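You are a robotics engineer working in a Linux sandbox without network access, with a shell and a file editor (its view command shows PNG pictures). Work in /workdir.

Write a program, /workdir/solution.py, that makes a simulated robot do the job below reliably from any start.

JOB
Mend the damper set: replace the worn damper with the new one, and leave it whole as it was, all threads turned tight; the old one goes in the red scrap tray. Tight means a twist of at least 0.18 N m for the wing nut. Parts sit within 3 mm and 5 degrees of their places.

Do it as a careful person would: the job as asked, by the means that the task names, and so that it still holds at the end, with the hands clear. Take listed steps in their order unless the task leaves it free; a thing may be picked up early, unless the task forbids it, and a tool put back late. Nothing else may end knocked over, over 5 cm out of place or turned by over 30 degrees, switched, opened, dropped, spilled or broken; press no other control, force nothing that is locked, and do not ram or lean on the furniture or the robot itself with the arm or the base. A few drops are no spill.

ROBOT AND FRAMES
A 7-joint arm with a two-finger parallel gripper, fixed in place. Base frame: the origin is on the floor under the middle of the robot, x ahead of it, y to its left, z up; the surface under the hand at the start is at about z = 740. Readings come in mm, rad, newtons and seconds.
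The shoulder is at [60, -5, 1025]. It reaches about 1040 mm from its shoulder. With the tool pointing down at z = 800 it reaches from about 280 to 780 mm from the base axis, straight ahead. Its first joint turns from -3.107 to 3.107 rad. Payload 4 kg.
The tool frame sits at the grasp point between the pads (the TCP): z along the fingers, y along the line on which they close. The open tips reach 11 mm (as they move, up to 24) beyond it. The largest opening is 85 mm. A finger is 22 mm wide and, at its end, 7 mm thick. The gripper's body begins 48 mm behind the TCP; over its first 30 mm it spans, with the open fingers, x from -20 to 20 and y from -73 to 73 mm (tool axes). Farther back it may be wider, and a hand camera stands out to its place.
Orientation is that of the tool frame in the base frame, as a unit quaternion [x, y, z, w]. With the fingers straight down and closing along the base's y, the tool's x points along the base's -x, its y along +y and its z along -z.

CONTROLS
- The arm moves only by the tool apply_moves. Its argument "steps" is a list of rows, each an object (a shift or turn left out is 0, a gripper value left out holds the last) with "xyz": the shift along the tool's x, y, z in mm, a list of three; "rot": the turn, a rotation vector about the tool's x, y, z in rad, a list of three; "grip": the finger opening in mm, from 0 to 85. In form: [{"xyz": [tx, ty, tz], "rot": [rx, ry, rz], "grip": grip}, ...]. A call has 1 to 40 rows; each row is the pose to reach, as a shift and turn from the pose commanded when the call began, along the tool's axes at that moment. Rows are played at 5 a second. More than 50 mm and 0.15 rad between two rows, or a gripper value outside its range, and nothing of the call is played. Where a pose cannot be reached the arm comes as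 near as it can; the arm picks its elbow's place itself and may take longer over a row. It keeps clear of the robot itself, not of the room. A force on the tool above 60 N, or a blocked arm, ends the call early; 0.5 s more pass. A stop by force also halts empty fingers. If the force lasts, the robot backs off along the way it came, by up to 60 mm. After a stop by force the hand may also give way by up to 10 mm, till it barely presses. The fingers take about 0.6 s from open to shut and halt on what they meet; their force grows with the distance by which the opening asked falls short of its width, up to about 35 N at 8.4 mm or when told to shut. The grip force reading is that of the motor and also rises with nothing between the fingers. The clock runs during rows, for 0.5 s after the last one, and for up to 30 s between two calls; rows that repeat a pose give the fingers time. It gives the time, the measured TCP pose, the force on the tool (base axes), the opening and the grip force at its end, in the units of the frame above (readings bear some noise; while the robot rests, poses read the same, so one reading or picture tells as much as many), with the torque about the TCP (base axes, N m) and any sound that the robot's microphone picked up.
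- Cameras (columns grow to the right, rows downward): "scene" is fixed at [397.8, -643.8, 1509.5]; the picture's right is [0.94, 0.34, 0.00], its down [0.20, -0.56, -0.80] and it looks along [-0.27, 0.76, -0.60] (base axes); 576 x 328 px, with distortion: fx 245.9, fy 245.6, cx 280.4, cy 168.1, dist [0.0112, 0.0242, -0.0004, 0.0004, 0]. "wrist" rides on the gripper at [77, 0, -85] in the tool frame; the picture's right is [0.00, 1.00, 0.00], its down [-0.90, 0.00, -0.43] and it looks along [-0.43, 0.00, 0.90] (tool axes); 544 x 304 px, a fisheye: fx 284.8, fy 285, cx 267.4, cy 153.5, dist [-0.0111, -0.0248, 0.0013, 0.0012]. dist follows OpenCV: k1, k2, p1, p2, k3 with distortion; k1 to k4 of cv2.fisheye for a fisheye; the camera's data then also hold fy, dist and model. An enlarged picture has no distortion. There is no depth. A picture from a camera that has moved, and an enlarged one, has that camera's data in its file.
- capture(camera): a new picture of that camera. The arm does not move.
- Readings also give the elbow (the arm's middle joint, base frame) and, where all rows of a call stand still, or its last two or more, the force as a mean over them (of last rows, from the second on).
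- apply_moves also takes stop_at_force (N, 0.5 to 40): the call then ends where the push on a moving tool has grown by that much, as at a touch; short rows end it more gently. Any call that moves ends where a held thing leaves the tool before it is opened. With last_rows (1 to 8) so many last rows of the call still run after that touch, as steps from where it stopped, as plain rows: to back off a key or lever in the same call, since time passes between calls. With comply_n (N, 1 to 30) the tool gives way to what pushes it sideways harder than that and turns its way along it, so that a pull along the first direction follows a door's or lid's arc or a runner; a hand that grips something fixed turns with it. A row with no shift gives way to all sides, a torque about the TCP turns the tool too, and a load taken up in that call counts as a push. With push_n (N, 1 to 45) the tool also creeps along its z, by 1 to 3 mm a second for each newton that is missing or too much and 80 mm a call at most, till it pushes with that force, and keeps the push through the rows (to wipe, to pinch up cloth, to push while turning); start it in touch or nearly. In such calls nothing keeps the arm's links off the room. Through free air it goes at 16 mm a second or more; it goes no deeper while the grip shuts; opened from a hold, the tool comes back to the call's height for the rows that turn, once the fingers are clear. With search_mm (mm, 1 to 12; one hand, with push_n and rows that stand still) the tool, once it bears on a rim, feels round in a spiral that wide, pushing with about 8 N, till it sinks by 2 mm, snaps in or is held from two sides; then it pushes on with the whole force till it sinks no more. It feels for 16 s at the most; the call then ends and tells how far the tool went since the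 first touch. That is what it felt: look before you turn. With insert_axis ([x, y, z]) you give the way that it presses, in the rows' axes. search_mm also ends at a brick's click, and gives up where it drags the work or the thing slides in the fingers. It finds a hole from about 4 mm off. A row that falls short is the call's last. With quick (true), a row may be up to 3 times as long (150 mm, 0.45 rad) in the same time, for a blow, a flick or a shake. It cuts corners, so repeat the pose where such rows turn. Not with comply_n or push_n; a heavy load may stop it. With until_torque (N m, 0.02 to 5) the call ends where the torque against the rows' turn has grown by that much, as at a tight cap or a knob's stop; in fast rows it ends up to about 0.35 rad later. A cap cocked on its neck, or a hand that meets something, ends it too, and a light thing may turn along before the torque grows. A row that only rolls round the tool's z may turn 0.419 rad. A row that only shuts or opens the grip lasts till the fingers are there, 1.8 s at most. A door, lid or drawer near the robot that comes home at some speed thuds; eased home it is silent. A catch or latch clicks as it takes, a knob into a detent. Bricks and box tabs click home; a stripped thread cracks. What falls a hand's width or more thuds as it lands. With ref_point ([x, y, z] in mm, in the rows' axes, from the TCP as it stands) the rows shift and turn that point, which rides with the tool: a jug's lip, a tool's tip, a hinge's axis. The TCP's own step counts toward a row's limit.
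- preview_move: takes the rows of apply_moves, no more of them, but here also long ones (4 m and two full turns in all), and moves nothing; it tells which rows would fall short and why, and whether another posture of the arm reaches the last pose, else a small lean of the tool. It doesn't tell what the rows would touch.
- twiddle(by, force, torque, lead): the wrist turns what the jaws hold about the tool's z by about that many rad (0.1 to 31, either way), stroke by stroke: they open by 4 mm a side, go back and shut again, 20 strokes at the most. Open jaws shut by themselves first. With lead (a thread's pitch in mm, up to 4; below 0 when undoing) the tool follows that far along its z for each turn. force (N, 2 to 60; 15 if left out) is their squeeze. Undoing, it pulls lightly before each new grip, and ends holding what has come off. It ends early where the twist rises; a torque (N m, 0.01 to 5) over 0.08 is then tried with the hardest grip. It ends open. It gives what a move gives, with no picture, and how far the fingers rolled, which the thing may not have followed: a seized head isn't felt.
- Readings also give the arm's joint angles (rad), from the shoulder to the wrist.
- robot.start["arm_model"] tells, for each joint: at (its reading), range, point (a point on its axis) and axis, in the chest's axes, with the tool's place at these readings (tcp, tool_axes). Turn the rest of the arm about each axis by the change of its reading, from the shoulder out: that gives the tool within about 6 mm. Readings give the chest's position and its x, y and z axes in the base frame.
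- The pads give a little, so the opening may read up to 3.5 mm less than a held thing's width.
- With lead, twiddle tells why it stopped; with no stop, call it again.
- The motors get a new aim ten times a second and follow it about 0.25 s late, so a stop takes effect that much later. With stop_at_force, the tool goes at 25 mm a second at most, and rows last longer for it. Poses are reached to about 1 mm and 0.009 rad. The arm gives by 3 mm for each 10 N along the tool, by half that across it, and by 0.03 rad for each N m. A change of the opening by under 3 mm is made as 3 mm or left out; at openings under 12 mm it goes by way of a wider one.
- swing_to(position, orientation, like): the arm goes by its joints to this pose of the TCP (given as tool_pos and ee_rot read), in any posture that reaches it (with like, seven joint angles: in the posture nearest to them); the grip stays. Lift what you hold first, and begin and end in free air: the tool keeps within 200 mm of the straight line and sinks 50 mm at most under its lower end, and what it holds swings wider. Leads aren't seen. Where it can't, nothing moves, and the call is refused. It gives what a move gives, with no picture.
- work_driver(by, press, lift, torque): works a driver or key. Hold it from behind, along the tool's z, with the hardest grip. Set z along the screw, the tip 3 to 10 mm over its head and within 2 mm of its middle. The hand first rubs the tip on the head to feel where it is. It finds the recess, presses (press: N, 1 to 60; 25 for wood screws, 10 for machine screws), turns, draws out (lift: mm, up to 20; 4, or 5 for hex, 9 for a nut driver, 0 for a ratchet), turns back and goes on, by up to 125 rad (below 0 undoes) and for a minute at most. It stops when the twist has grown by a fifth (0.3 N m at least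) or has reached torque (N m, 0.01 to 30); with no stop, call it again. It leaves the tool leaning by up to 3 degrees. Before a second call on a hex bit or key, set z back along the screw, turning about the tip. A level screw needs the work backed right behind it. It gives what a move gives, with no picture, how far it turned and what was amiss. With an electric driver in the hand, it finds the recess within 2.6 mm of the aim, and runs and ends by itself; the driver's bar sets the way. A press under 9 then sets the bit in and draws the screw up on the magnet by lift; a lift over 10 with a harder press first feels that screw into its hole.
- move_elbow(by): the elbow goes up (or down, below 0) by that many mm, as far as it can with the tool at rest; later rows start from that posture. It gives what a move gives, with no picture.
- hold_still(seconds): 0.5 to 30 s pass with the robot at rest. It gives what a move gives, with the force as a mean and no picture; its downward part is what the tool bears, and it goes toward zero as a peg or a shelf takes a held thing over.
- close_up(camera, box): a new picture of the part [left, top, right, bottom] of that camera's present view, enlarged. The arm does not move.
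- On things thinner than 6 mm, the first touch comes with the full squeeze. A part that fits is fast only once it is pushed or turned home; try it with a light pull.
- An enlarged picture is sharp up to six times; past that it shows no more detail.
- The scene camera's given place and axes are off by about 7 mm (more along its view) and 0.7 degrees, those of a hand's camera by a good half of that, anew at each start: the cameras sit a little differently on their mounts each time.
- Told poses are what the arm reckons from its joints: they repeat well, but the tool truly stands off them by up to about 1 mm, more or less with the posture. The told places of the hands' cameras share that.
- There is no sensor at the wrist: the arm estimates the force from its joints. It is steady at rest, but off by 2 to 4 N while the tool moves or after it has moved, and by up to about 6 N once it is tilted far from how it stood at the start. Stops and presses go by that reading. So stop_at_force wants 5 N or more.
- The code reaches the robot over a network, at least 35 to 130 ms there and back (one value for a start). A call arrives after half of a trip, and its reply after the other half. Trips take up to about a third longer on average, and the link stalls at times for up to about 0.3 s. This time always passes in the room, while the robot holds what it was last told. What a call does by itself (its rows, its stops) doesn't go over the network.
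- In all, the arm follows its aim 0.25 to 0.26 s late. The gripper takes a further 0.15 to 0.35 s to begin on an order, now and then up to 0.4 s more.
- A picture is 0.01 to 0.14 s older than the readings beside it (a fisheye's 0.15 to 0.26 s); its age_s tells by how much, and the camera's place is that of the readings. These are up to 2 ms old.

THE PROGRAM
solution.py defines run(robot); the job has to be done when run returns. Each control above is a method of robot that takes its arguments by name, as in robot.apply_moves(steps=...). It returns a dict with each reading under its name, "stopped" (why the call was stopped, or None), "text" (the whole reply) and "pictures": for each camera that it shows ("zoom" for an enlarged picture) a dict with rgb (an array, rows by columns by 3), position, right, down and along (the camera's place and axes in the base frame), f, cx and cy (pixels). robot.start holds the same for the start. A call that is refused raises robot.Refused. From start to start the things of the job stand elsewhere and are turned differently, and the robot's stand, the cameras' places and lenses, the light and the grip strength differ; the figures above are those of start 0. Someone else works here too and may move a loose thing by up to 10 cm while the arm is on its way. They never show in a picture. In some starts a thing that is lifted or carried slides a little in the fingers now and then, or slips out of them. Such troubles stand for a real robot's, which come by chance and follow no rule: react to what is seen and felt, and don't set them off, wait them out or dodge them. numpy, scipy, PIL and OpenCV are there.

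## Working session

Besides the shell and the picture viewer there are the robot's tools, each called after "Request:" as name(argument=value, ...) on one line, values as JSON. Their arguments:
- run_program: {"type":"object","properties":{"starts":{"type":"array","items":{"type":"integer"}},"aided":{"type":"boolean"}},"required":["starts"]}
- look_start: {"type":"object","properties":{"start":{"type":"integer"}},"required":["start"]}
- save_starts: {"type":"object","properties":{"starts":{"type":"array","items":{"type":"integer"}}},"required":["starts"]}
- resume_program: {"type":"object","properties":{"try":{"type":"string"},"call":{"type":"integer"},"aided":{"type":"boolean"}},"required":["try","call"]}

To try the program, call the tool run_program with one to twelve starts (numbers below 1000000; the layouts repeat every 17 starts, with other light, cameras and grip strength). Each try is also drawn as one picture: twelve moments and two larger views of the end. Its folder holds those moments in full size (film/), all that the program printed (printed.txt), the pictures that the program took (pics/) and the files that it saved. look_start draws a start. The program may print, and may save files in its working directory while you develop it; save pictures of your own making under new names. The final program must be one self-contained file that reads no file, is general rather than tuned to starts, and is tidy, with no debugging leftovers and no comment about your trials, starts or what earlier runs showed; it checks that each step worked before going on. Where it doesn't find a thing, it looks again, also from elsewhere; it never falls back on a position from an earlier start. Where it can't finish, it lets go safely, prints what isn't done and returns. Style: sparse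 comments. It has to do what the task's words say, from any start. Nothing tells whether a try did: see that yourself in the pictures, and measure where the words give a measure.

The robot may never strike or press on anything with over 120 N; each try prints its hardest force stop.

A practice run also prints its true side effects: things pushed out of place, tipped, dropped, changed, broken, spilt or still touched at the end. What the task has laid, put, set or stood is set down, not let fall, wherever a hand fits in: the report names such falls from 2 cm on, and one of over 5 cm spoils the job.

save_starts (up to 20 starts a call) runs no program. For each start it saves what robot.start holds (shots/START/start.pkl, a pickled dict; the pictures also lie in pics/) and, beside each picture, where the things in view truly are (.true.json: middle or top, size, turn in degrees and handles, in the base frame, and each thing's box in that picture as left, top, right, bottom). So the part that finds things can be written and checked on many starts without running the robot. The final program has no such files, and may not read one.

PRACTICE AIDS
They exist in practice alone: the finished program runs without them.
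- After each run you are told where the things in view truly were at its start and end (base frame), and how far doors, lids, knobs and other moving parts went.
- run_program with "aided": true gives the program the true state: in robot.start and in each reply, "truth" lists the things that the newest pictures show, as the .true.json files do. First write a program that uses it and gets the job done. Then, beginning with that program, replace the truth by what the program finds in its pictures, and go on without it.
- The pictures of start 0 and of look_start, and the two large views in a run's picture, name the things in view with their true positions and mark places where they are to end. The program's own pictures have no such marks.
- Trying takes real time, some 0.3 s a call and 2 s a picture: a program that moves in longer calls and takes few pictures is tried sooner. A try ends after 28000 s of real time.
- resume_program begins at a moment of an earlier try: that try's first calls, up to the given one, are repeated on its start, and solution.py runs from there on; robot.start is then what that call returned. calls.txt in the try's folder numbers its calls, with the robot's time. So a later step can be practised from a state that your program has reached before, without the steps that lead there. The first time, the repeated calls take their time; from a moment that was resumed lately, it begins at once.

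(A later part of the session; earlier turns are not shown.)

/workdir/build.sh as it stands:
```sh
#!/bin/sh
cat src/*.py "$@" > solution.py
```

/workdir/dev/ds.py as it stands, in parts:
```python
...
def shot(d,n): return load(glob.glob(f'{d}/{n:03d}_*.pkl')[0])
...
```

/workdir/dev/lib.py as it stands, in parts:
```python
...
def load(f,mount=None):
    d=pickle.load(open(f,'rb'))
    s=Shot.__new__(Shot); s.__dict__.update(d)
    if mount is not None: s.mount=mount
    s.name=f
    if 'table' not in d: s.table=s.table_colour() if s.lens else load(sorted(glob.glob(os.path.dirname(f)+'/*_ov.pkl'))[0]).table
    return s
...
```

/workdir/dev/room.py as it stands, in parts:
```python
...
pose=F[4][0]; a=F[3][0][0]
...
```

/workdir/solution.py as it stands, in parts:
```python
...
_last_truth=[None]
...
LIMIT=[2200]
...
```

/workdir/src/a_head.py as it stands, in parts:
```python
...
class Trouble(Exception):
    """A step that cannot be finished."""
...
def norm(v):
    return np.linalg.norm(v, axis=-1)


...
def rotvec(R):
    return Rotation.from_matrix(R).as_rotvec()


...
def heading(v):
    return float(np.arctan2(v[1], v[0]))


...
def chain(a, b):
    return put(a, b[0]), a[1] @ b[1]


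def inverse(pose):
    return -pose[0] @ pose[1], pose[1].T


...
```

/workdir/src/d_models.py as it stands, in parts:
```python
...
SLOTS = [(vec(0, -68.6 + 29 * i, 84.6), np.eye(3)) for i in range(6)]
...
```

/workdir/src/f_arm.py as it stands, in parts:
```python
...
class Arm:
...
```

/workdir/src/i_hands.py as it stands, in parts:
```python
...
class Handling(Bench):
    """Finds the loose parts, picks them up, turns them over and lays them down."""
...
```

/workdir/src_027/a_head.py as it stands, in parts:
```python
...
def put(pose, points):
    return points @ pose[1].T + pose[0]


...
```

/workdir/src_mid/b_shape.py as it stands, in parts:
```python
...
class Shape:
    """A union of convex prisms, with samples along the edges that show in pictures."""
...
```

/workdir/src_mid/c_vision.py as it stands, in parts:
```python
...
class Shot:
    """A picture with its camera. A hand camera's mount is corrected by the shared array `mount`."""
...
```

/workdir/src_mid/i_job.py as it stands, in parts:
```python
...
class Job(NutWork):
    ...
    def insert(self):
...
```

```bash
cd /workdir && cat src/h_bench.py src/i_hands.py
```

```text
# ---------------------------------------------------------------- the bench

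RASH = 50.0  # the burden of a pose in which the hand may meet something that has not been made out
PLAN = np.arange(-600, 300, 5), np.arange(-650, 600, 5)


class Bench:
    """Knows where the set and the loose parts are, and where there is room."""

    def __init__(self, robot):
        self.arm = Arm(robot)
        self.slots, self.rail_on = tuple(range(len(SLOTS))), True
        self.nuts, self.rail, self.new, self.worn = [Nut(), Nut()], Rail(), NewDamper(), Damper()
        self.holding, self.tray = None, None
        self.reserved, self.barred = np.zeros((0, 3)), []
        self.marks, self.trodden = [], KDTree(np.zeros((1, 2)))

    @property
    def model(self):
        return set_shape(self.slots, self.rail_on), self.frame

    @property
    def bulk(self):
        return bulk_shape(self.rail_on, tuple(nut.pose is None for nut in self.nuts)), self.frame

    def others(self, part):
        """The other loose parts whose places are known."""
        return [(other.shape, other.pose) for other in (*self.nuts, self.rail, self.new, self.worn)
                if other.pose and not other.astray and other not in (part, self.holding)]

    def note(self, part, pose):
        """Keeps where a part lies, and every place where one has lain."""
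        part.pose, part.astray = pose, False
        self.marks.append((part.shape, pose))
        self.trodden = KDTree(np.vstack([put(pose, shape.body[:200])[:, :2] for shape, pose in self.marks]))

    def set_frame(self, frame):
        """The bench's frame is the set's, with x turned away from the robot."""
        self.frame = frame
        away = (frame[0] - self.arm.model.shoulder) @ frame[1][:, 0] > 0
        self.ahead = heading(frame[1][:, 0]) + (0 if away else PI)
        self.bench = level(*frame[0][:2], self.ahead)
        self.arm.hills = [(frame, (125, 155), 148)]

    def view(self, target, distance, side=0.0, tilt=0.42):
        """Points the camera at the target, with empty fingers opened out of its sight."""
        arm = self.arm
        if not self.holding and arm.opening < 80:
            arm.rise(max(arm.shortfall(arm.aim, 70), 0))
            arm.grip(85)
        arm.view(target, distance, self.ahead + side, tilt)

    def look_round(self, point, half, distance, more=()):
        """Enlarged pictures of a place from its two sides, and from more if asked."""
        facing = heading(self.arm.pose[1][:, 0]) - self.ahead
        first, last = sorted((PI / 2, -PI / 2), key=lambda side: abs(wrap(side - facing)))
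        shots = []
        for side in (first, *more, last):
            self.view(point, distance, side, 0.05)
            shots.append(self.arm.snap(square(point, half)))
        return shots

    def search(self, look, least, last, first=()):
        """Yields likely places of a thing on the table: round its last pose, then all over the bench."""
        places = [(last[0], 130), (last[0], 250)] if last else []
        spots = (*first, (-20, -210), (-230, -200), (-230, 50), (-20, 230), (-230, 280), (-230, -450), (130, 0))
        for place, half in places + [(put(self.bench, vec(x, y, 0)), 200) for x, y in dict.fromkeys(spots)]:
            place = vec(*place[:2], TABLE)
            self.view(place, 130 + half)
            shot = self.arm.snap(square(place, half) if half < 140 else None)
            yield from (pose for score, pose in scan(shot, look, place, 1.3 * half, 3) if score > least)

    def hints(self, shot):
        _, tray = scan(shot, TRAY_LOOK, np.zeros(2), 900)[0]
        places = [(score + 0.2 * (150 < norm(pose[0] - tray[0]) < 420), pose)
                  for score, pose in scan(shot, SET_LOOK, np.zeros(2), 800, 3) if norm(pose[0][:2]) > 400]
        return [pose for score, pose in sorted(places, key=lambda place: -place[0]) if score > 0.55]

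    def first_shots(self):
        arm, pictures = self.arm, self.arm.robot.start["pictures"]
        wrist = arm.snap()
        arm.table, spot = wrist.table, arm.pose[0]
        yield Shot(pictures["scene"])
        yield wrist
        for twist in (0, 1.2, -1.2, 2.2, -2.2):
            arm.go((vec(*spot[:2], TABLE + 380), pointing(heading(spot) + twist, 0.8 if twist else 0.5)))
            yield arm.snap()

    def find_set(self):
        for shot in self.first_shots():
            for hint in self.hints(shot):
                if self.spot_set(hint):
                    return
        raise Trouble("the damper set is nowhere to be seen")

    def spot_set(self, hint):
        self.set_frame(hint)
        self.view(put(self.bench, -30 * EX), 440)
        whole = self.arm.snap()
        self.arm.table = whole.table = whole.table_colour()
        _, place = scan(whole, SET_LOOK, hint[0], 200)[0]
        guess = level(*place[0][:2], heading(place[1][:, 0]))
        shots = [self.arm.snap(square(guess[0] + 40 * EZ, 160))]
        spread = vec(15, 15, 4, 0.01, 0.01, 0.1)
        guess, _ = fit(shots, set_shape((), self.rail_on, False), guess, spread, (16, 12, 8, 5, 3))
        frame, score = max((fit(shots, self.model[0], (guess[0], turn(flip * EZ) @ guess[1]), spread / 3, (3, 2, 1.5, 1))
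                            for flip in (0, PI)), key=lambda result: result[1])
        if score > 0.35:
            self.set_frame(level(*frame[0][:2], heading(frame[1][:, 0])))
        return score > 0.35

    def calibrate(self):
        """Measures the set and the hand camera's mount together, from all sides."""
        shots = []
        for pose in ((270, 0, 0.1), (240, -PI / 2, 0.7), (260, -PI / 2, -0.15), (240, PI / 2, -0.1), (240, PI / 2, 0.6)):
            self.view(put(self.frame, 70 * EZ), *pose)
            shots.append(self.arm.snap(put(self.frame, lattice([-105, 105], [-130, 130], [70]))))
        frame, spread = self.frame, (8, 8, 0.6, 0.002, 0.002, 0.03)
        for _ in range(2):
            frame = level(*frame[0][:2], heading(frame[1][:, 0]))
            frame = place_camera(shots, set_shape(self.slots, self.rail_on, False), frame, spread)
            frame, score = fit(shots, self.model[0], frame, spread, (3, 2, 1.5, 1, 0.7, 0.5), calibrate=True)
        if score < 0.45:
            raise Trouble("the set cannot be measured")
        self.set_frame(frame)
        return shots

    def find_tray(self):
        for place in self.search(TRAY_LOOK, 0.6, None, [(-20, 230)]):
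            self.view(place[0], 330)
            shot = self.arm.snap()
            score, pose = scan(shot, TRAY_LOOK, place[0], 40)[0]
            if score > 0.7:
                self.tray = level(*pose[0][:2], heading(pose[1][:, 0]))
                return shot
        raise Trouble("the scrap tray is nowhere to be seen")

    def survey(self):
        """Pictures of the whole bench, always from the same places."""
        shots = []
        for x, y, z, *pose in ((0, 60, 40, 290, PI / 2, 0.3), (0, 0, 40, 290, 0, 0.1), (0, -60, 40, 290, -PI / 2, 0.3),
                               (-20, -190, 0, 330), (-190, -380, 0, 440), (-190, -60, 0, 440), (-190, 250, 0, 440),
                               (-20, 190, 0, 330)):
            self.view(put(self.bench, vec(x, y, z)), *pose)
            shots.append(self.arm.snap())
        return shots

    def draw_plan(self, shots):
        """Maps where the table is bare, and where its front edge runs."""
        local = lattice(*PLAN, [0])
        free = bare(shots, put(self.bench, local))
        self.plan = np.pad(free.reshape(len(PLAN[0]), -1), 1)
        self.front = np.percentile(local[free & (local[:, 0] < 0) & (abs(local[:, 1]) < 200), 0], 3)

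    def bare_on_plan(self, points):
        cells = (put(inverse(self.bench), points)[:, :2] - [PLAN[0][0], PLAN[1][0]]) / 5 + 1.5
        return self.plan[tuple(np.int32(cells.clip(0, np.array(self.plan.shape) - 1)).T)]

    def clear(self, shots, points):
        """Which points have nothing unknown under them, by these shots or, where they do not show it, by the plan."""
        feet, planned = points * [1, 1, 0] + TABLE * EZ, self.bare_on_plan(points)
        shaded = planned | (self.bulk[0].gap(put(inverse(self.frame), feet)) < 28)
        seen = np.any([shot.sees(feet, 6) for shot in shots], 0)
        return bare(shots, points, shaded) | planned & ~seen | (self.trodden.query(points[:, :2])[0] < 8)

    def burden(self, part, pose, opening, shots=()):
        """0 for an easy pose, more where the arm is cramped or tall things may be near, infinite where there is no room."""
        ease, wrist = self.arm.model.ease(pose), put(inverse(self.bench), self.arm.model.wrist(pose))
        local = hand_points(round(opening))
        points, margin = put(pose, local), 0.8 + 0.045 * (tip_reach(opening) - local[:, 2])
        height = points[:, 2] - TABLE
        if ease < 0.03 or (height < margin - 1).any() or abs(wrist[1] + 100) > 570 or wrist[0] > 160:
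            return np.inf
        if any(norm(p - pose[0]) < 15 and norm(rotvec(R @ pose[1].T)) < 0.3 for p, R in self.barred):
            return np.inf
        if any((shape.gap(put(inverse(frame), points)) < margin + 6).any() for shape, frame in self.others(part)):
            return np.inf
        unknown = (height < 110) & (put(inverse(self.bench), points)[:, 0] > self.front)
        for shape, frame in [self.bulk] + [(TRAY, self.tray)] * bool(self.tray):
            inner = put(inverse(frame), points)
            if (shape.gap(inner) < margin).any():
                return np.inf
            unknown &= shape.gap(inner * [1, 1, 0] + EZ) > 8
        unknown[unknown] = ~self.clear(shots, points[unknown])
        return RASH * (height[unknown] < 58).any() + unknown.sum() / 30 + 3 * max(0.35 - ease, 0)

    def yaws(self, part):
        return self.ahead + np.arange(part.headings) * 2 * PI / part.headings

    def next_burden(self, part, stage, yaw, spot):
        """The burden of taking a part again that has come to lie like this."""
        axes, grasp = stage
        return min(self.burden(part, raised(grasp(resting(part.shape, turn(yaw * EZ) @ axes, spot)), 2), part.opening), 3)

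    def spot_burden(self, part, spot):
        burdens = [np.array([self.next_burden(part, stage, yaw, spot) for yaw in self.yaws(part)]) for stage in part.stages]
        return sum((row + 0.15 * np.roll(row, len(row) // 2)).min() for row in burdens)

    def free_spot(self, part):
        """A bare place in front of the set, at an easy reach."""
        xs, ys = np.arange(-430, -40, 10), np.arange(-600, 510, 10)
        local = lattice(xs, ys, [0])
        cells = put(self.bench, local)
        radius = norm((cells - self.arm.model.shoulder)[:, :2])
        awkward = norm(local - part.near) / 4 + abs(radius - radius.clip(420, 590)) + 1e3 * (abs(local[:, 1] + 90) > 420)
        taken = np.vstack([self.reserved] + [put(pose, shape.body[:100]) for shape, pose in self.others(part)])
        untaken = norm(cells[:, None, :2] - taken[:, :2]).min(1, initial=99) > 10
        for _ in range(4):
            free = np.uint8(self.bare_on_plan(cells) & untaken).reshape(len(xs), -1)
            room = 10 * cv2.distanceTransform(np.pad(free, 1), cv2.DIST_L2, 5)[1:-1, 1:-1]
            cost = awkward + 5 * (part.clearance - cv2.erode(room, np.ones((1, part.length // 10 + 1))).ravel()).clip(0)
            shortlist = [i for i in np.argsort(cost) if not (local[i] % 30).any()][:30]
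            spot = cells[min(shortlist, key=lambda i: cost[i] + 200 * self.spot_burden(part, cells[i]))]
            if self.looks_bare(part, spot):
                return spot
            self.draw_plan(self.survey())
            untaken &= norm(cells - spot) > 20
        raise Trouble(f"there is no free place for the {part.name}")

    def looks_bare(self, part, spot):
        """Whether nothing but the part itself shows round a spot."""
        self.view(spot, 330)
        shot, half = self.arm.snap(), 40 + part.length / 2
        patch = spot + lattice(np.arange(-40, 41, 8), np.arange(-half, half + 1, 8), [0]) @ self.bench[1].T
        back = inverse(chain(self.arm.pose, part.grip) if part.grip else part.pose)
        patch = patch[~part.shape.hides(put(back, shot.eye), put(back, patch), 3 if part.grip else 12) & shot.sees(patch)]
        return bare([shot], patch, self.bare_on_plan(patch)).sum() >= 0.97 * len(patch)


# ---------------------------------------------------------------- taking and laying down

class Handling(Bench):
    """Finds the loose parts, picks them up, turns them over and lays them down."""

    def inspect(self, part, pose, more=()):
        radius = part.shape.radius
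        return self.look_round(put(pose, part.shape.middle), 25 + 0.9 * radius, 165 + radius, more)

    def glance(self, part):
        shots = self.inspect(part, part.pose)
        pose, score = best_fit(shots, part.shape, [part.pose], (3, 3, 1, 0.02, 0.02, 0.1), 5, [self.model])
        return (pose, shots) if score > 0.55 else None

    def spy_felts(self, part):
        """Finds the new damper on the table by its white felts."""
        for place in self.search(FELT_LOOK, 0.52, part.pose):
            shots = self.look_round(place[0], 62, 230)
            score, felts, shot = max(((*scan(shot, FELT_LOOK, place[0], 25)[0], shot) for shot in shots), key=lambda seen: seen[0])
            if score > 0.35:
                pose, score = best_fit(shots, DAMPER, damper_guesses(shot, felts), (4, 4, 3, 0.15, 0.15, 0.15), 5, [self.bulk])
                if score > 0.45:
                    self.view(felts[0], 260)
                    return pose, shots + [self.arm.snap()]
        return None

    def locate(self, part):
        """Finds a part that may lie anywhere and any way up, by what has changed since the bench was first seen."""
        gone = self.marks + [(RAIL, raised(self.frame, RAIL_SEAT))] * (not self.rail_on)
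        shots, last = self.survey(), put(part.pose or self.frame, part.shape.middle)
        views = [(new, changes(old, new, gone, self.others(part))) for old, new in zip(self.before, shots)]
        blocker = set_shape(self.slots, self.rail_on, False), self.frame
        sense = partial(presence, views, blocker)
        with suppress(Trouble):
            self.find_tray()
        for centre in (*lumps(part.shape, sense, self.bench, last), last):
            guesses, merit = likely_poses(part.shape, sense, centre)
            if merit > 0.3:
                close = self.inspect(part, guesses[0], [0])
                pose, score = any_fit(close, part.shape, guesses, [blocker, *self.others(part)])
                if score > 0.53:
                    return pose, close + shots
        return None

    def find(self, part):
        """Looks for a part where it was left and all over the bench. Returns pictures of its surroundings."""
        ways = [self.spy_felts if part is self.new else self.glance, self.locate]
        for way in ways[::-1] if part.astray else ways:
            found = way(part)
            if found:
                self.note(part, part.orient(*found))
                return found[1]
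        raise Trouble(f"the {part.name} is nowhere to be seen")

    def reach_for(self, part, grasp, opening):
        """Takes a last look at the part from just over it, then brings the open fingers round it."""
        arm = self.arm
        arm.grip(opening)
        arm.go(arm.lifted(grasp, grasp[0][2] + 25))
        shot = arm.snap(put(part.pose, part.shape.corners))
        others = [(set_shape(self.slots, False), self.frame)] if part.shape is DAMPER else []
        pose, score = fit([shot], part.shape, part.pose, (2, 2, 0.3, 0.01, 0.01, 0.06), (4, 2.5, 1.5, 1, 0.6), others)
        if score < 0.35:
            raise Trouble(f"the {part.name} is not where it was")
        shift = turn(rotvec(pose[1] @ part.pose[1].T) * EZ)
        grasp = (grasp[0] - part.pose[0]) @ shift.T + vec(*pose[0][:2], part.pose[0][2]), shift @ grasp[1]
        part.pose = pose
        arm.line((vec(*grasp[0][:2], arm.aim[0][2]), grasp[1]))
        if arm.lower(grasp, 4.0) > 2:
            self.barred.append(grasp)
            raise Trouble(f"the fingers do not get round the {part.name}")
        arm.settle(grasp, 0.4, 2)

    def close_on(self, part, width):
        arm = self.arm
        arm.grip(0)
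        arm.rest()
        if not max(width - 3.6, 0.8) < arm.opening < width + 2.5:
            self.barred.append(arm.aim)
            arm.grip(width + PLAY)
            raise Trouble(f"the fingers miss the {part.name}")
        return arm.opening

    def hold(self, part, width):
        self.holding, self.arm.held, part.astray = part, width, False
        self.set_grip(part, chain(inverse(self.arm.pose), part.pose))

    def set_grip(self, part, grip):
        part.grip, self.arm.load = grip, put(grip, part.shape.corners)

    def take(self, part, grasp, width=None):
        self.reach_for(part, grasp, width + PLAY if width else part.opening)
        self.hold(part, self.close_on(part, width or part.width))

    def pick_up(self, part, shots):
        """Takes a part however it lies; in a tight place the grasp may be askew."""
        best = np.inf, None
        for askews in (lattice([0], part.leans, [0]), ASKEW):
            for cost, grasp, width in sorted(part.grasps(askews), key=lambda option: option[0]):
                if cost < best[0] and part.lets_in(grasp, width + PLAY):
                    best = cheapest([best, (cost + self.burden(part, grasp, width + PLAY, shots), (grasp, width))])
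            if best[0] < RASH - 5:
                break
        if best[0] == np.inf:
            raise Trouble(f"there is no room to take the {part.name}")
        self.take(part, *best[1])
        self.arm.rise(35)

    def look_in_hand(self, part, shot=None):
        """Measures how the part lies in the fingers, where it can slide only along the pads; False if it cannot."""
        arm = self.arm
        shots = [(shot or arm.snap(put(arm.pose, arm.load))).from_tool()]
        grip, score = fit(shots, part.shape, part.grip, (0.6, 0.6, 0.4, 0.015, 0.015, 0.015), (2, 1.2, 0.8, 0.5, 0.5))
        if score < 0.55:
            pivot = vec(0, 0, tip_reach(arm.opening) - 8)
            slides = [chain(swivel((vec(x, 0, z), np.eye(3)), pivot, angle * EY), part.grip)
                      for x, z, angle in lattice([-5, 0, 5], [0, 5], [-0.36, -0.18, -0.06, 0, 0.06, 0.18, 0.36])]
            grip, score = max((grip, score), best_fit(shots, part.shape, slides, (4, 1.2, 4, 0.07, 0.15, 0.07), 4),
                              key=lambda result: result[1])
        if score > 0.35:
            self.set_grip(part, grip)
        return score > 0.35

    def way_to_lay(self, part, place, shots=()):
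        """The pose in which to lay the held part: the best way up that there is room for, and easy to take again."""
        arm = self.arm
        for _, axes, hang in part.ways_up(part.grip, arm.held, 8):
            stages, options = [stage for stage in part.stages if stage[0][2] @ axes[2] > 0.78], []
            for yaw in self.yaws(part):
                pose = raised(resting(part.shape, turn(yaw * EZ) @ axes, place), hang)
                tool = chain(pose, inverse(part.grip))
                cost = self.burden(part, raised(tool, 2), arm.held + PLAY, shots)
                cost += sum(self.next_burden(part, stage, yaw, place) for stage in stages)
                options.append((cost + 0.03 * abs(arm.model.twist(tool) - arm.model.twist(arm.aim)), pose))
            cost, pose = cheapest(options)
            if cost < RASH:
                return pose
        raise Trouble(f"the {part.name} cannot be laid down as it is held")

    def lay(self, part, place, shots=()):
        """Sets the held part down at a place, by touch, and lets go."""
        arm = self.arm
        self.look_in_hand(part)
        pose = self.way_to_lay(part, place, shots)
        arm.go(raised(chain(pose, inverse(part.grip)), 26), 30 if norm(arm.pose[0] - place) < 100 else TALL)
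        self.look_in_hand(part)
        goal = chain(pose, inverse(part.grip))
        arm.line(raised(goal, 24))
        if arm.lower(raised(goal, -6), 1.5) > 13:
            self.barred.append(goal)
            raise Trouble(f"something is in the way of the {part.name}")
        arm.rest()
        arm.aim = raised(arm.pose, 0.3)
        self.let_go(part, arm.held + PLAY)
        self.note(part, pose)
        arm.line(chain(arm.aim, (-14 * EZ, np.eye(3))), 5.0)
        arm.rise(20)

    def let_go(self, part, opening):
        """Opens the fingers; where the part then is has yet to be seen."""
        part.pose, part.grip, part.astray, self.holding = chain(self.arm.pose, part.grip), None, True, None
        self.arm.grip(opening)

    def put_down(self, part):
        spot, part.spot = part.spot, None
        spot = self.free_spot(part) if spot is None else spot
        self.lay(part, spot)
        part.spot = spot

    def lay_ready(self, part):
        """Turns a part over, a regrasp at a time, till it lies right for its use. Returns the grasp for that."""
        for turns in range(7):
            shots = self.find(part)
            for grasp in part.ready_grasps():
                if self.burden(part, grasp, part.opening, shots) < (0.8 if turns < 3 else 3):
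                    return grasp
            if part.spot is None or norm((part.spot - put(part.pose, part.shape.middle))[:2]) > 50 or turns > 3:
                part.spot = self.free_spot(part)
            self.pick_up(part, shots)
            self.put_down(part)
        raise Trouble(f"the {part.name} does not come to lie right")

    def fetch(self, part):
        self.take(part, self.lay_ready(part))
        part.spot = None
        self.arm.rise(30)

    def park(self, part):
        self.fetch(part)
        self.put_down(part)

    def free_hand(self):
        part = self.holding
        if part and self.arm.held:
            self.put_down(part)
        elif part:
            self.let_go(part, 15)

    def attempt(self, step, *args, tries=7):
        """Does a step, and begins it again with an empty hand where something went amiss."""
        for _ in range(tries):
            try:
                self.free_hand()
                return step(*args)
            except (Trouble, self.arm.robot.Refused) as trouble:
                last = Trouble(trouble)
        raise last

    def withdraw(self):
        """Sets down whatever is still held, and takes the hand up out of the way."""
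        arm = self.arm
        with suppress(Trouble):
            self.attempt(lambda: None, tries=2)
        with suppress(Trouble, arm.robot.Refused):
            if self.holding:
                arm.lower((arm.aim[0] * [1, 1, 0] + TABLE * EZ, arm.aim[1]), 4.0)
                self.let_go(self.holding, arm.opening + PLAY)
            arm.rise(max(arm.shortfall(arm.aim, 200), 0))
```

```bash
cd /workdir && cat src/j_job.py; cat dev/dbg.py; cat dev/show.sh dev/sum.sh dev/ed.py
```

```text
# ---------------------------------------------------------------- wing nuts

TIGHT = 0.45  # N m; well over the twist asked for, since the reading is rough


class NutWork(Handling):
    def stud(self, i, height=STUD_TOP):
        return chain(self.frame, (vec(0, (2 * i - 1) * STUD_Y, height), np.eye(3)))

    def see_nut(self, i):
        """The pose of the nut on a stud, or None where there is none."""
        seat = self.stud(i, RAIL_TOP)
        shots = self.look_round(seat[0] + 8 * EZ, 24, 170)
        guesses = [(seat[0] + lift * EZ, turn(yaw * EZ)) for lift, yaw in lattice([0, 4], np.arange(12) * PI / 12)]
        pose, score = best_fit(shots, NUT, guesses, (1, 1, 2.5, 0.01, 0.01, 0.15), 3)
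        return pose if score > 0.45 else None

    def reach_nut(self, nut, seat, twist):
        """Brings the open fingers round a nut on its stud, with the hand as near to that twist as may be."""
        self.note(nut, seat)
        nut.astray = True
        grasps = [nut_grasp(seat, flip) for flip in (0, PI)]
        self.reach_for(nut, min(grasps, key=lambda grasp: abs(self.arm.model.twist(grasp) - twist)), nut.opening)

    def is_threaded(self):
        """Tries the nut in the fingers with a light pull."""
        arm, before = self.arm, self.arm.pose[0][2]
        home = arm.aim
        arm.line(raised(home, before - home[0][2] + 3), 1.5)
        fast = arm.pose[0][2] - before < 1.5
        if fast:
            arm.line(home)
        return fast

    def beside(self, i):
        """A place next to a stud, so that a nut need not be carried over the strings."""
        stud = put(inverse(self.bench), self.stud(i)[0])
        place = put(self.bench, vec(-50, 1.5 * stud[1], STUD_TOP + NUT_GRIP + 10))
        return place, pointing(heading(place - self.arm.model.shoulder) + PI / 2)

    def unscrew(self, nut):
        """Turns a nut up in half turns till it comes away; the fingers are open round it."""
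        arm = self.arm
        for _ in range(24):
            width = self.close_on(nut, nut.width)
            angle = PI / 2 - arm.model.twist(arm.aim)
            arm.spin(angle, THREAD_PITCH * angle / (2 * PI))
            if not self.is_threaded():
                nut.pose = chain(arm.pose, (NUT_GRIP * EZ, pointing(0)))
                return self.hold(nut, width)
            arm.grip(nut.opening)
            arm.spin(-PI)
        raise Trouble("a wing nut does not come off")

    def nut_off(self, i):
        nut, seat = self.nuts[i], self.see_nut(i)
        nut.near = put(inverse(self.bench), self.beside(i)[0]) * EY - 190 * EX
        if seat:
            nut.pose = seat
            nut.spot = self.free_spot(nut)
            self.reach_nut(nut, seat, -1.0)
            self.unscrew(nut)
            self.arm.rise(12)
            self.arm.go(self.beside(i))
            self.put_down(nut)
        elif not nut.pose:
            raise Trouble("a wing nut cannot be made out")
        elif nut.astray:
            with suppress(Trouble):  # it may be easier to get at once the rail has been moved
                self.attempt(self.park, nut, tries=3)

    def start_nut(self, i):
        """Sets the held nut on its stud and gives it its first half turn."""
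        arm, nut, stud = self.arm, self.nuts[i], self.stud(i)
        R = pointing(arm.model.bearing(stud) + PI / 2)
        aside = stud[0] + NUT_GRIP * EZ - 20 * R[:, 0], R
        arm.go(arm.lifted(aside, aside[0][2] + 10))
        shot = arm.snap(np.vstack([put(arm.pose, arm.load), square(stud[0], 10)]))
        if not self.look_in_hand(nut, shot) or norm(nut.grip[1][:2, 2]) > 0.07 or norm(nut.grip[0][:2]) > 1.5:
            raise Trouble("a wing nut has shifted in the fingers")
        stud, score = fit([shot], STUD, stud, (1.5, 1.5, 0.2, 0.003, 0.003, 0.003), (3, 2, 1, 0.6, 0.4),
                          [(NUT, chain(arm.pose, nut.grip))])
        if score < 0.35:
            raise Trouble("a stud cannot be made out")
        goal = stud[0] - R @ nut.grip[0], R
        arm.line(raised(goal, 4), 5.0)
        arm.settle(raised(goal, 4), 0.2)
        arm.lower(raised(goal, -3), 1.0)
        arm.aim = vec(*goal[0][:2], arm.pose[0][2] - 0.5), R
        arm.spin(-PI, -THREAD_PITCH / 2, 0.3, until_torque=TIGHT)
        if not self.is_threaded():
            arm.rise(12)
            raise Trouble("a wing nut does not catch its thread")
        self.let_go(nut, nut.opening)
        arm.rise(1.5)

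    def screw_down(self, nut):
        """Turns a started nut down in half turns till it is tight; the fingers are open round it."""
        arm = self.arm
        for _ in range(20):
            if arm.model.twist(arm.aim) < -0.8:
                arm.spin(PI)
            self.close_on(nut, nut.width)
            angle = -PI / 2 - arm.model.twist(arm.aim)
            arm.spin(angle, THREAD_PITCH * angle / (2 * PI), 0.3, until_torque=TIGHT)
            seated = arm.stopped
            if seated:
                arm.spin(-0.16, step=0.08)
            twist = arm.torque[2]
            arm.grip(nut.opening)
            if seated and twist - arm.torque[2] > TIGHT:
                return
        raise Trouble("a wing nut does not come tight")

    def nut_on(self, i):
        arm, nut = self.arm, self.nuts[i]
        seat = nut.astray and self.see_nut(i)
        if seat:
            self.reach_nut(nut, seat, 1.0)
        else:
            self.fetch(nut)
            arm.go(self.beside(i))
            self.start_nut(i)
        self.screw_down(nut)
        arm.rise(20)
        seat = self.see_nut(i)
        if not seat or seat[0][2] > self.stud(i, RAIL_TOP)[0][2] + 2:
            raise Trouble("a wing nut is not down on the rail")
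        self.note(nut, seat)


# ---------------------------------------------------------------- the job

class Job(NutWork):
    def prepare(self):
        self.find_set()
        self.slot = self.worn_slot(self.calibrate())
        self.before = self.survey()
        self.draw_plan(self.before)
        self.rail.side = 1 if (self.frame[0] - self.arm.model.shoulder) @ self.frame[1][:, 1] > 0 else -1

    def worn_slot(self, shots):
        """The worn damper's head is paler and redder than the others."""
        looks = []
        for slot in SLOTS:
            seen = []
            for shot in shots:
                points = put(slot, lattice([-18, -14, 14, 18], [-3, 0, 3], [10]))
                points = put(self.frame, points[~self.model[0].hides(put(inverse(self.frame), shot.eye), points, -0.5)])
                seen += list(lookup(shot.logs, shot.project(points[shot.sees(points)])) @ [2, 0, 1])
            looks.append(np.median(seen))
        if np.diff(np.sort(looks))[-1] < 0.3:
            raise Trouble("no damper looks worn")
        return int(np.argmax(looks))

    def ready_damper(self):
        """Lays the new damper ready before the set is opened, and keeps the room that the hand will need."""
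        hand = put(self.lay_ready(self.new), hand_points(round(self.new.opening)))
        self.reserved = hand[hand[:, 2] < TABLE + 90]

    def rail_seated(self):
        seat = raised(self.frame, RAIL_SEAT)
        shots = self.inspect(self.rail, seat)
        pose, score = best_fit(shots, RAIL, [seat], (1.5, 1.5, 2, 0.02, 0.03, 0.02), 4)
        pose = self.rail.orient(pose, shots)
        return score > 0.5 and norm(put(pose, RAIL.corners) - put(seat, RAIL.corners)).max() < 3

    def rail_off(self):
        rail = self.rail
        if self.rail_on or rail.astray and self.rail_seated():
            rail.pose = raised(self.frame, RAIL_SEAT)
            rail.spot = self.free_spot(rail)
            self.take(rail, rail.ready_grasps()[0])
            self.rail_on = False
            self.arm.rise(32, 4.0)
            self.put_down(rail)
        elif rail.astray:
            self.park(rail)

    def see_in_slot(self):
        """The pose of the damper in the worn one's slot, or None where there is none."""
        seat = chain(self.frame, SLOTS[self.slot])
        shots = self.look_round(seat[0] + 5 * EZ, 50, 170)
        pose, score = best_fit(shots, DAMPER, [raised(seat, z) for z in range(0, 31, 6)], (2, 2, 4, 0.05, 0.05, 0.05), 4,
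                               [self.model])
        return pose if score > 0.5 else None

    def clear_of_strings(self, tool):
        tips = put(chain(inverse(self.frame), tool), hand_points(54))
        return raised(tool, max(0, STRING_TOP + 1 - tips[:, 2].min()))

    def draw_out(self, part, pose):
        self.note(part, pose)
        part.astray = True
        self.take(part, self.clear_of_strings(end_grasp(pose, -0.6, depth=5)))
        self.arm.rise(74, 5.0)

    def in_tray(self, pose):
        return (abs(put(chain(inverse(self.tray), pose), DAMPER.corners)) < [64, 74, 60]).all()

    def worn_out(self):
        worn = self.worn
        self.slots = tuple(i for i in self.slots if i != self.slot)
        shot, pose = self.find_tray(), self.see_in_slot()
        if pose:
            self.draw_out(worn, pose)
        elif not worn.pose:
            raise Trouble("the worn damper cannot be made out")
        else:
            shots = self.find(worn)
            with suppress(*[Trouble] * bool(self.in_tray(worn.pose))):
                self.pick_up(worn, shots)
        if self.holding:
            self.lay(worn, self.tray[0] + TRAY_FLOOR * EZ, [shot])
        if self.find_tray().colour("red", put(worn.pose, DAMPER.body[:100])).mean() > 0.6 or not self.in_tray(worn.pose):
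            worn.astray = True
            self.find(worn)
            if not self.in_tray(worn.pose):
                raise Trouble("the worn damper is not in the tray")

    def aim_at(self, part, seat, height, points):
        """Brings the held part over its seat in the set, by a picture that shows both. Returns the seat."""
        arm = self.arm
        shot = arm.snap(put(self.frame, points))
        if not self.look_in_hand(part, shot):
            raise Trouble(f"the {part.name} cannot be made out in the fingers")
        frame, score = fit([shot], *self.model, (1.5, 1.5, 0.5, 0.002, 0.002, 0.008), (2.5, 1.5, 1, 0.7, 0.5),
                           [(part.shape, chain(arm.pose, part.grip))])
        if score < 0.3:
            raise Trouble("the set is not where it was")
        seat = chain(frame, seat)
        goal = chain(raised(seat, height), inverse(part.grip))
        arm.line(goal, 5.0)
        arm.settle(goal)
        return seat

    def insert(self):
        """Feeds the held damper's wire into its bushing and lets go."""
        arm, new, slot = self.arm, self.new, SLOTS[self.slot]
        self.look_in_hand(new)
        arm.go(chain(raised(chain(self.frame, slot), 76), inverse(new.grip)))
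        for height in (76, 36):
            seat = self.aim_at(new, slot, 36, put(slot, lattice([-40, 40], [-14, 0], [-30, height + 12])))
        for x, y in ((0, 0), (0, 2), (0, -2), (2, 0), (-2, 0), (0, 4), (0, -4)):
            goal = self.clear_of_strings(chain(chain(seat, (vec(x, y, 0), np.eye(3))), inverse(new.grip)))
            arm.line(raised(goal, 34 - (chain(goal, new.grip)[0] - seat[0])[2]))
            if arm.lower(goal, 1.5) < 10:
                self.let_go(new, new.opening)
                return arm.rise(40)
            arm.rise(4)
        raise Trouble("the new damper's wire does not find its bushing")

    def seated(self, pose):
        p, R = chain(inverse(chain(self.frame, SLOTS[self.slot])), pose)
        return norm(p) < 2.5 and norm(rotvec(R)) < 0.075

    def new_in(self):
        new = self.new
        pose = new.astray and self.see_in_slot()
        if not (pose and self.seated(pose)):
            if pose:
                self.draw_out(new, pose)
            else:
                self.fetch(new)
            self.reserved = self.reserved[:0]
            self.insert()
            pose = self.see_in_slot()
            if not (pose and self.seated(pose)):
                raise Trouble("the new damper does not sit in its place")
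        new.pose, self.slots = None, tuple(range(len(SLOTS)))

    def rail_back(self):
        arm, rail, seat = self.arm, self.rail, (RAIL_SEAT * EZ, np.eye(3))
        if not (rail.astray and self.rail_seated()):
            self.fetch(rail)
            self.look_in_hand(rail)
            arm.go(chain(raised(chain(self.frame, seat), 30), inverse(rail.grip)))
            for _ in range(2):
                place = self.aim_at(rail, seat, 22, lattice([-70, 70], [-125, 125], [100]))
            if arm.lower(chain(raised(place, -2), inverse(rail.grip)), 1.5) > 4:
                raise Trouble("the rail does not go over its studs")
            self.let_go(rail, rail.opening)
            arm.rise(35)
            if not self.rail_seated():
                raise Trouble("the rail does not sit in its place")
        rail.pose, self.rail_on = None, True


def run(robot):
    job = Job(robot)
    steps = [("finding the damper set", job.prepare), ("laying the new damper ready", job.ready_damper),
             ("taking off the first wing nut", job.nut_off, 0), ("taking off the second wing nut", job.nut_off, 1),
             ("taking off the rail", job.rail_off), ("putting the worn damper in the tray", job.worn_out),
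             ("putting in the new damper", job.new_in), ("putting back the rail", job.rail_back),
             ("tightening the first wing nut", job.nut_on, 0), ("tightening the second wing nut", job.nut_on, 1)]
    for done, (_, step, *args) in enumerate(steps):
        try:
            job.attempt(step, *args)
        except Trouble as trouble:
            print(f"Stopped, since {trouble}. Not done: {', '.join(name for name, *_ in steps[done:])}.")
            break
    else:
        print("The damper set is mended.")
    job.withdraw()


import pickle, json, time, os, sys, traceback
np.set_printoptions(suppress=True,precision=2,linewidth=200)
_n=[0]; _log=open('log.txt','w'); _t=[0]; _cnt=[0]
def log(*a):
    print(f'[{_cnt[0]} {_t[0]:.0f}s]',*a,file=_log); _log.flush()
def caller(k=2):
    f=sys._getframe(k); names=[]
    while f and len(names)<3:
        if not f.f_code.co_name.startswith(('<','_')): names.append(f.f_code.co_name)
        f=f.f_back
    return '<'.join(names)
def keep(shot,name):
    _n[0]+=1
    d=dict(shot.__dict__); [d.pop(k,None) for k in('tone','logs','paint','green','lit')]; d['mount']=shot.mount.copy(); shot.no=_n[0]
    pickle.dump(d,open(f'{_n[0]:03d}_{name}.pkl','wb'))
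    return shot
def state(arm,tag):
    log(tag,'p',arm.pose[0],'err',arm.pose[0]-arm.aim[0],np.degrees(rotvec(arm.pose[1]@arm.aim[1].T)),'F',arm.force,'T',arm.torque,'g',arm.opening,'q',arm.joints,(arm.stopped or '')[:150])
def ps(P): return f'{P[0]} rv{np.degrees(rotvec(P[1])).round(1)}'
_fits=[]
def _wrap(obj,name,after):
    get=(lambda: obj[name]) if isinstance(obj,dict) else (lambda: getattr(obj,name))
    try: f=get()
    except (KeyError,AttributeError): return
    def _w(*a,**k):
        r=f(*a,**k); after(r,*a,**k); return r
    obj.__setitem__(name,_w) if isinstance(obj,dict) else setattr(obj,name,_w)
def _shape_name(s): return next((k for k in('DAMPER','NUT','RAIL','STUD') if globals()[k] is s),'SET')
def _fit(r,shots,shape,pose,*a,**k):
    c=caller(2)
    if c.startswith('best_fit'): return
    _fitlog(r,shots,shape,c,pose)
def _fitlog(r,shots,shape,c,pose=None):
    log('  fit',c,_shape_name(shape),[getattr(s,'no',0) for s in shots],round(float(r[1]),2),ps(r[0]),*(('d',r[0][0]-pose[0],np.degrees(rotvec(r[0][1]@pose[1].T))) if pose else ()))
    _fits.append((_cnt[0],c,_shape_name(shape),[(getattr(s,'no',0),s.tool) for s in shots],r)); pickle.dump(_fits,open('fits.pickle','wb'))
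_wrap(globals(),'fit',_fit)
_wrap(globals(),'best_fit',lambda r,shots,shape,*a,**k:_fitlog(r,shots,shape,'best:'+caller(2)))
_wrap(globals(),'scan',lambda r,shot,*a,**k:log('  scan',caller(2),getattr(shot,'no',0),[(round(float(s),2),p[0][:2].round()) for s,p in r]))
_wrap(Arm,'snap',lambda r,*a,**k:keep(r,caller(2).split('<')[0]))
_wrap(Arm,'lower',lambda r,arm,*a,**k:state(arm,f'lower {caller(2)} left {r:.1f}'))
_wrap(Arm,'swing',lambda r,arm,*a,**k:state(arm,f'SWING {caller(2)}'))
_wrap(Arm,'spin',lambda r,arm,*a,**k:state(arm,f'spin {a[0]:.2f} {r:.2f}'))
_wrap(Arm,'grip',lambda r,arm,*a,**k:a[0]==0 and state(arm,'shut'))
_wrap(Arm,'go',lambda r,arm,*a,**k:(abs(arm.joints[2])>.7 or norm(arm.pose[0]-arm.aim[0])>1.5) and state(arm,'go '+caller(2)))
_wrap(Bench,'free_spot',lambda r,b,part,*a,**k:log('spot',part.name,r,put(inverse(b.bench),r)))
_wrap(Bench,'let_go',lambda r,b,part,*a,**k:log('let go',part.name,ps(part.pose)))
_read=Arm.read
def _r(self,reply):
    _read(self,reply); _t[0]=reply['t']; self.reply=reply
    if reply.get('sound') or 'ound' in reply.get('text','') and 'round' not in reply.get('text',''): log('SOUND',reply.get('sound'),reply['text'][-300:])
    if reply['stopped'] and 'push on the tool' not in reply['stopped']: log('STOP',caller(2),reply['stopped'][:200])
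Arm.read=_r
_ti=Trouble.__init__
def _tinit(self,*a): _ti(self,*a); log('TROUBLE',caller(2),*a)
Trouble.__init__=_tinit
class Counted:
    def __init__(s,r): s.__dict__['r']=r
    def __getattr__(s,k):
        v=getattr(s.r,k)
        if k in('start','Refused'): return v
        def f(**kw):
            r=v(**kw); _cnt[0]+=1; return r
        return f
def save(job,tag):
    r=job.arm.robot; job.arm.robot=None
    d={k:v for k,v in job.__dict__.items()}
    import copy as _c
    def enc(o):
        if isinstance(o,Shot): return ('Shot',{k:v for k,v in o.__dict__.items() if k not in('tone','logs','paint','green','lit')})
        if isinstance(o,Part): return ('Part',{k:(v if k!='shape' else _shape_name(v)) for k,v in o.__dict__.items()})
        if isinstance(o,Arm): return ('Arm',{k:v for k,v in o.__dict__.items() if k not in('model','robot','reply')})
        if isinstance(o,list): return [enc(x) for x in o]
        if isinstance(o,tuple) and any(isinstance(x,Shot) for x in o): return [enc(x) for x in o]
        return o
    pickle.dump({k:enc(v) for k,v in d.items()},open(f'state_{tag}_{_cnt[0]}.pickle','wb')); job.arm.robot=r; log('SAVED',tag)
def restore(job,f):
    def dec(o):
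        if isinstance(o,list): return [dec(x) for x in o]
        if isinstance(o,tuple) and o and isinstance(o[0],str):
            if o[0]=='Arm':
                job.arm.held,job.arm.load=o[1]['held'],o[1]['load']
                for k,v in o[1].items():
                    if k in('mount','table','hills','lens','aim'): setattr(job.arm,k,v)
                return job.arm
            x={'Shot':Shot,'Part':Part}[o[0]]; x=x.__new__(x); x.__dict__.update(o[1])
            if o[0]=='Part': x.shape=globals()[x.shape]
            return x
        return o
    for k,v in pickle.load(open(f,'rb')).items(): setattr(job,k,dec(v))
    if job.holding: job.holding=next(p for p in (*job.nuts,job.rail,job.new,job.worn) if p.grip is not None)
    _cnt[0]=int(f.split('_')[-1].split('.')[0])
def tru(job,*names):
    job.arm.snap(); r=job.arm.robot.capture(camera='wrist')
    T=r.get('truth') or []
    T=T.get('things',T) if isinstance(T,dict) else T
    for t in T:
        if any(n in t['name'] for n in names): log('  TRUE',{k:v for k,v in t.items() if k not in('box','size')})
    return r
def truth_log(job,tag,names):
    if job.arm.robot.start.get('truth') is None: return
    T=_last_truth[0] or []
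    for t in T:
        if t['name'] in names: log('  TRUE',tag,t['name'],t.get('centre'),t.get('yaw'),t.get('tilt'))
_last_truth=[None]
_ga=Counted.__getattr__
def _ga2(s,k):
    v=_ga(s,k)
    if k in('start','Refused'): return v
    def f(**kw):
        if _cnt[0]>LIMIT[0]: raise RuntimeError('too many calls')
        r=v(**kw)
        if r.get('truth') and r.get('pictures'): _last_truth[0]=r['truth']
        return r
    return f
LIMIT=[2200]
Counted.__getattr__=_ga2
_wrap(Job,'see_in_slot',lambda r,j:truth_log(j,'slot',('new damper','worn damper')))
_wrap(Arm,'grip',lambda r,arm,*a,**k:caller(2).startswith('screw_down') and log('  opened',arm.torque[2]))
_att=Bench.attempt
def _attempt(self,step,*a):
    log('STEP',step.__name__,a); r=_att(self,step,*a); save(self,step.__name__+''.join(map(str,a))); return r
Bench.attempt=_attempt
_run=run
def run(robot): _run(Counted(robot))
#!/bin/sh
# usage: show.sh run [from-call] : condensed log
awk -v f=${2:-0} '{n=substr($1,2)+0; if(n>=f) print}' /workdir/runs/$1/log.txt | grep -v ' scan\| spin\| shut\|STOP play<line<lower' | sed 's/ F \[[^]]*\] T \[[^]]*\]//; s/<attempt//; s/<run//; s/  */ /g' | cut -c1-${3:-200}
#!/bin/sh
# usage: sum.sh NNN : troubles and tightening per run
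for d in /workdir/runs/$1_start*; do echo "== $(basename $d) $(tail -1 $d/log.txt | cut -c1-40)"; grep 'TROUBLE\|SOUND\|left the' $d/log.txt | sed 's/; the commanded.*//; s/stopped in //' | cut -c1-150 | head -${2:-8};  grep -A1 'spin -0.16' $d/log.txt | grep -o 'T \[[^]]*\]\|opened.*' | awk '{printf "%s ",$NF}'; grep 'TRUE slot new' $d/log.txt | tail -1 | cut -d' ' -f8-; done
def sub(f,a,b,n=1):
    f='/workdir/src/'+f
    s=open(f).read(); assert s.count(a)>=1,(f,a); open(f,'w').write(s.replace(a,b,n))
def between(f,a,b,new):
    f='/workdir/src/'+f
    s=open(f).read(); i=s.index(a); k=s.index(b,i) if b else len(s); open(f,'w').write(s[:i]+new+s[k:])
```

```bash
cd /workdir && cat > dev/dbg.py <<'EOF'


import pickle, json, time, os, sys, traceback, io
np.set_printoptions(suppress=True,precision=2,linewidth=200)
_n=[0]; _log=open('log.txt','w'); _t=[0]; _cnt=[0]; LIMIT=[2600]; _last_truth=[None]; _job=[None]; HOOKS=[]
def log(*a):
    print(f'[{_cnt[0]} {_t[0]:.0f}s]',*a,file=_log); _log.flush()
def caller(k=2,n=3):
    f=sys._getframe(k); names=[]
    while f and len(names)<n:
        if not f.f_code.co_name.startswith(('<','_')): names.append(f.f_code.co_name)
        f=f.f_back
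    return '<'.join(names)
_CACHED=('tone','logs','paint','green','lit')
def keep(shot,name):
    _n[0]+=1
    d=dict(shot.__dict__); [d.pop(k,None) for k in _CACHED]; d['mount']=shot.mount.copy(); shot.no=_n[0]
    pickle.dump(d,open(f'{_n[0]:03d}_{name}.pkl','wb'))
    return shot
def state(arm,tag):
    log(tag,'p',arm.pose[0],'err',arm.pose[0]-arm.aim[0],np.degrees(rotvec(arm.pose[1]@arm.aim[1].T)),'F',arm.force,'T',arm.torque,'g',arm.opening,'q',arm.joints,(arm.stopped or '')[:150])
def ps(P): return f'{P[0].round(1)} up{P[1][2].round(2)} hd{np.degrees(heading(P[1][:,0])):.0f}' if P else 'None'
_fits=[]
def _wrap(obj,name,after):
    get=(lambda: obj[name]) if isinstance(obj,dict) else (lambda: getattr(obj,name))
    f=get()
    def _w(*a,**k):
        r=f(*a,**k); after(r,*a,**k); return r
    _w.__name__=name
    obj.__setitem__(name,_w) if isinstance(obj,dict) else setattr(obj,name,_w)
def _shape_name(s): return next((k for k in('DAMPER','NUT','RAIL','STUD','TRAY') if globals()[k] is s),'SET')
def _fit(r,shots,shape,pose,*a,**k):
    c=caller(2)
    if c.startswith('best_fit'): return
    _fitlog(r,shots,shape,c,pose)
def _fitlog(r,shots,shape,c,pose=None):
    log('  fit',c,_shape_name(shape),[getattr(s,'no',0) for s in shots],round(float(r[1]),2),ps(r[0]),*(('d',(r[0][0]-pose[0]).round(1),np.degrees(rotvec(r[0][1]@pose[1].T)).round(1)) if pose else ()))
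    _fits.append((_cnt[0],c,_shape_name(shape),[(getattr(s,'no',0),s.tool) for s in shots],r)); pickle.dump(_fits,open('fits.pickle','wb'))
_wrap(globals(),'fit',_fit)
_wrap(globals(),'best_fit',lambda r,shots,shape,*a,**k:_fitlog(r,shots,shape,'best:'+caller(2)))
_wrap(globals(),'scan',lambda r,shot,*a,**k:log('  scan',caller(2),getattr(shot,'no',0),[(round(float(s),2),p[0][:2].round()) for s,p in r]))
_wrap(globals(),'likely_poses',lambda r,shape,sense,c,*a,**k:log('  likely',c.round(),round(float(r[1]),2),ps(r[0][0])))
_wrap(Arm,'snap',lambda r,*a,**k:keep(r,caller(2).split('<')[0]))
_wrap(Arm,'lower',lambda r,arm,*a,**k:state(arm,f'lower {caller(2)} left {r:.1f}'))
_wrap(Arm,'swing',lambda r,arm,*a,**k:state(arm,f'SWING {caller(2)}'))
_wrap(Arm,'spin',lambda r,arm,*a,**k:state(arm,f'spin {a[0]:.2f} {r:.2f}'))
_wrap(Arm,'grip',lambda r,arm,*a,**k:a[0]==0 and state(arm,'shut'))
_wrap(Arm,'go',lambda r,arm,*a,**k:(abs(arm.joints[2])>.7 or norm(arm.pose[0]-arm.aim[0])>1.5) and state(arm,'go '+caller(2)))
_wrap(Bench,'free_spot',lambda r,b,part,*a,**k:log('spot',part.name,r.round(),put(inverse(b.bench),r).round()))
_wrap(Bench,'looks_bare',lambda r,b,part,spot:r or log('NOT BARE',spot.round()))
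_wrap(Handling,'let_go',lambda r,b,part,*a,**k:log('let go',part.name,ps(part.pose)))
_wrap(Handling,'find',lambda r,b,part:(log('found',part.name,ps(part.pose)),truth_log(b,'',(part.name,'damper '+part.name))))
_wrap(Handling,'locate',lambda r,b,part:log('LOCATED',part.name,ps(r and r[0])))
_wrap(Handling,'way_to_lay',lambda r,b,part,*a:log('way',part.name,ps(r),'tool z',chain(r,inverse(part.grip))[1][:,2].round(2)))
_wrap(Handling,'hold',lambda r,b,part,w:log('hold',caller(2),part.name,w,'tool z',b.arm.pose[1][:,2].round(2)))
_wrap(Job,'rail_seated',lambda r,b:log('rail seated',r))
_wrap(Job,'seated',lambda r,b,pose:log('seated',r,*(x.round(3) for x in (lambda q:(q[0],rotvec(q[1])))(chain(inverse(chain(b.frame,SLOTS[b.slot])),pose)))))
_read=Arm.read
def _r(self,reply):
    _read(self,reply); _t[0]=reply['t']
    if reply.get('sound') or 'ound' in reply.get('text','') and 'round' not in reply.get('text',''): log('SOUND',reply.get('sound'),reply['text'][-300:])
    if reply['stopped'] and 'push on the tool' not in reply['stopped']: log('STOP',caller(2),reply['stopped'][:200])
Arm.read=_r
_ti=Trouble.__init__
def _tinit(self,*a): _ti(self,*a); log('TROUBLE',caller(2,4),*a)
Trouble.__init__=_tinit
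class Counted:
    def __init__(s,r): s.__dict__['r']=r
    def __getattr__(s,k):
        v=getattr(s.r,k)
        if k in('start','Refused'): return v
        def f(**kw):
            if _cnt[0]>LIMIT[0]: raise RuntimeError('too many calls')
            for h in HOOKS: h(k,kw)
            try: r=v(**kw)
            except s.r.Refused as e:
                log('REFUSED',k,str(e)[:160]); raise
            _cnt[0]+=1
            if r.get('truth') and r.get('pictures'): _last_truth[0]=r['truth']
            return r
        return f
class _P(pickle.Pickler):
    def persistent_id(s,o):
        if isinstance(o,type) and globals().get(o.__name__) is o and o.__module__==Shape.__module__: return o.__name__
        if isinstance(o,Shape) and _shape_name(o)!='SET': return _shape_name(o)
        if isinstance(o,Counted): return 'robot'
Shot.__getstate__=lambda s:{k:v for k,v in s.__dict__.items() if k not in _CACHED or caller(1,1)!='save'}
def save(job,tag):
    _P(open(f'state_{tag}_{_cnt[0]}.pickle','wb')).dump(job); log('SAVED',tag)
def restore(robot,f):
    class U(pickle.Unpickler):
        def persistent_load(s,n): return robot if n=='robot' else globals()[n]
    job=U(open(f,'rb')).load()
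    _cnt[0]=int(f.split('_')[-1].split('.')[0]); _job[0]=job
    return job
def truth_log(job,tag,names):
    for t in _last_truth[0] or []:
        if t['name'] in names: log('  TRUE',tag,t['name'],t.get('centre'),t.get('yaw'),t.get('tilt'))
_wrap(Job,'see_in_slot',lambda r,j:truth_log(j,'slot',('new damper','worn damper')))
_wrap(Arm,'grip',lambda r,arm,*a,**k:caller(2).startswith('screw_down') and log('  opened',arm.torque[2]))
_att=Handling.attempt
STEP=[None]
def _attempt(self,step,*a,**k):
    _job[0]=self; top=not k
    if top: STEP[0]=step.__name__+''.join(map(str,a))
    log('STEP',step.__name__,[getattr(x,'name',x) for x in a]); r=_att(self,step,*a,**k)
    if top: save(self,STEP[0])
    return r
Handling.attempt=_attempt
_run=run
def run(robot): _run(Counted(robot))
EOF
./build.sh dev/dbg.py && python -c "
import os; os.chdir('/tmp'); import sys; sys.path.insert(0,'/workdir'); import solution"; ls runs | tail -3; du -sh runs; df -h /workdir | tail -1
```

```text
028_start3
028_start6
029_start3
4.0G	runs
/dev/vda        252G  5.5G   76G   7% /
```

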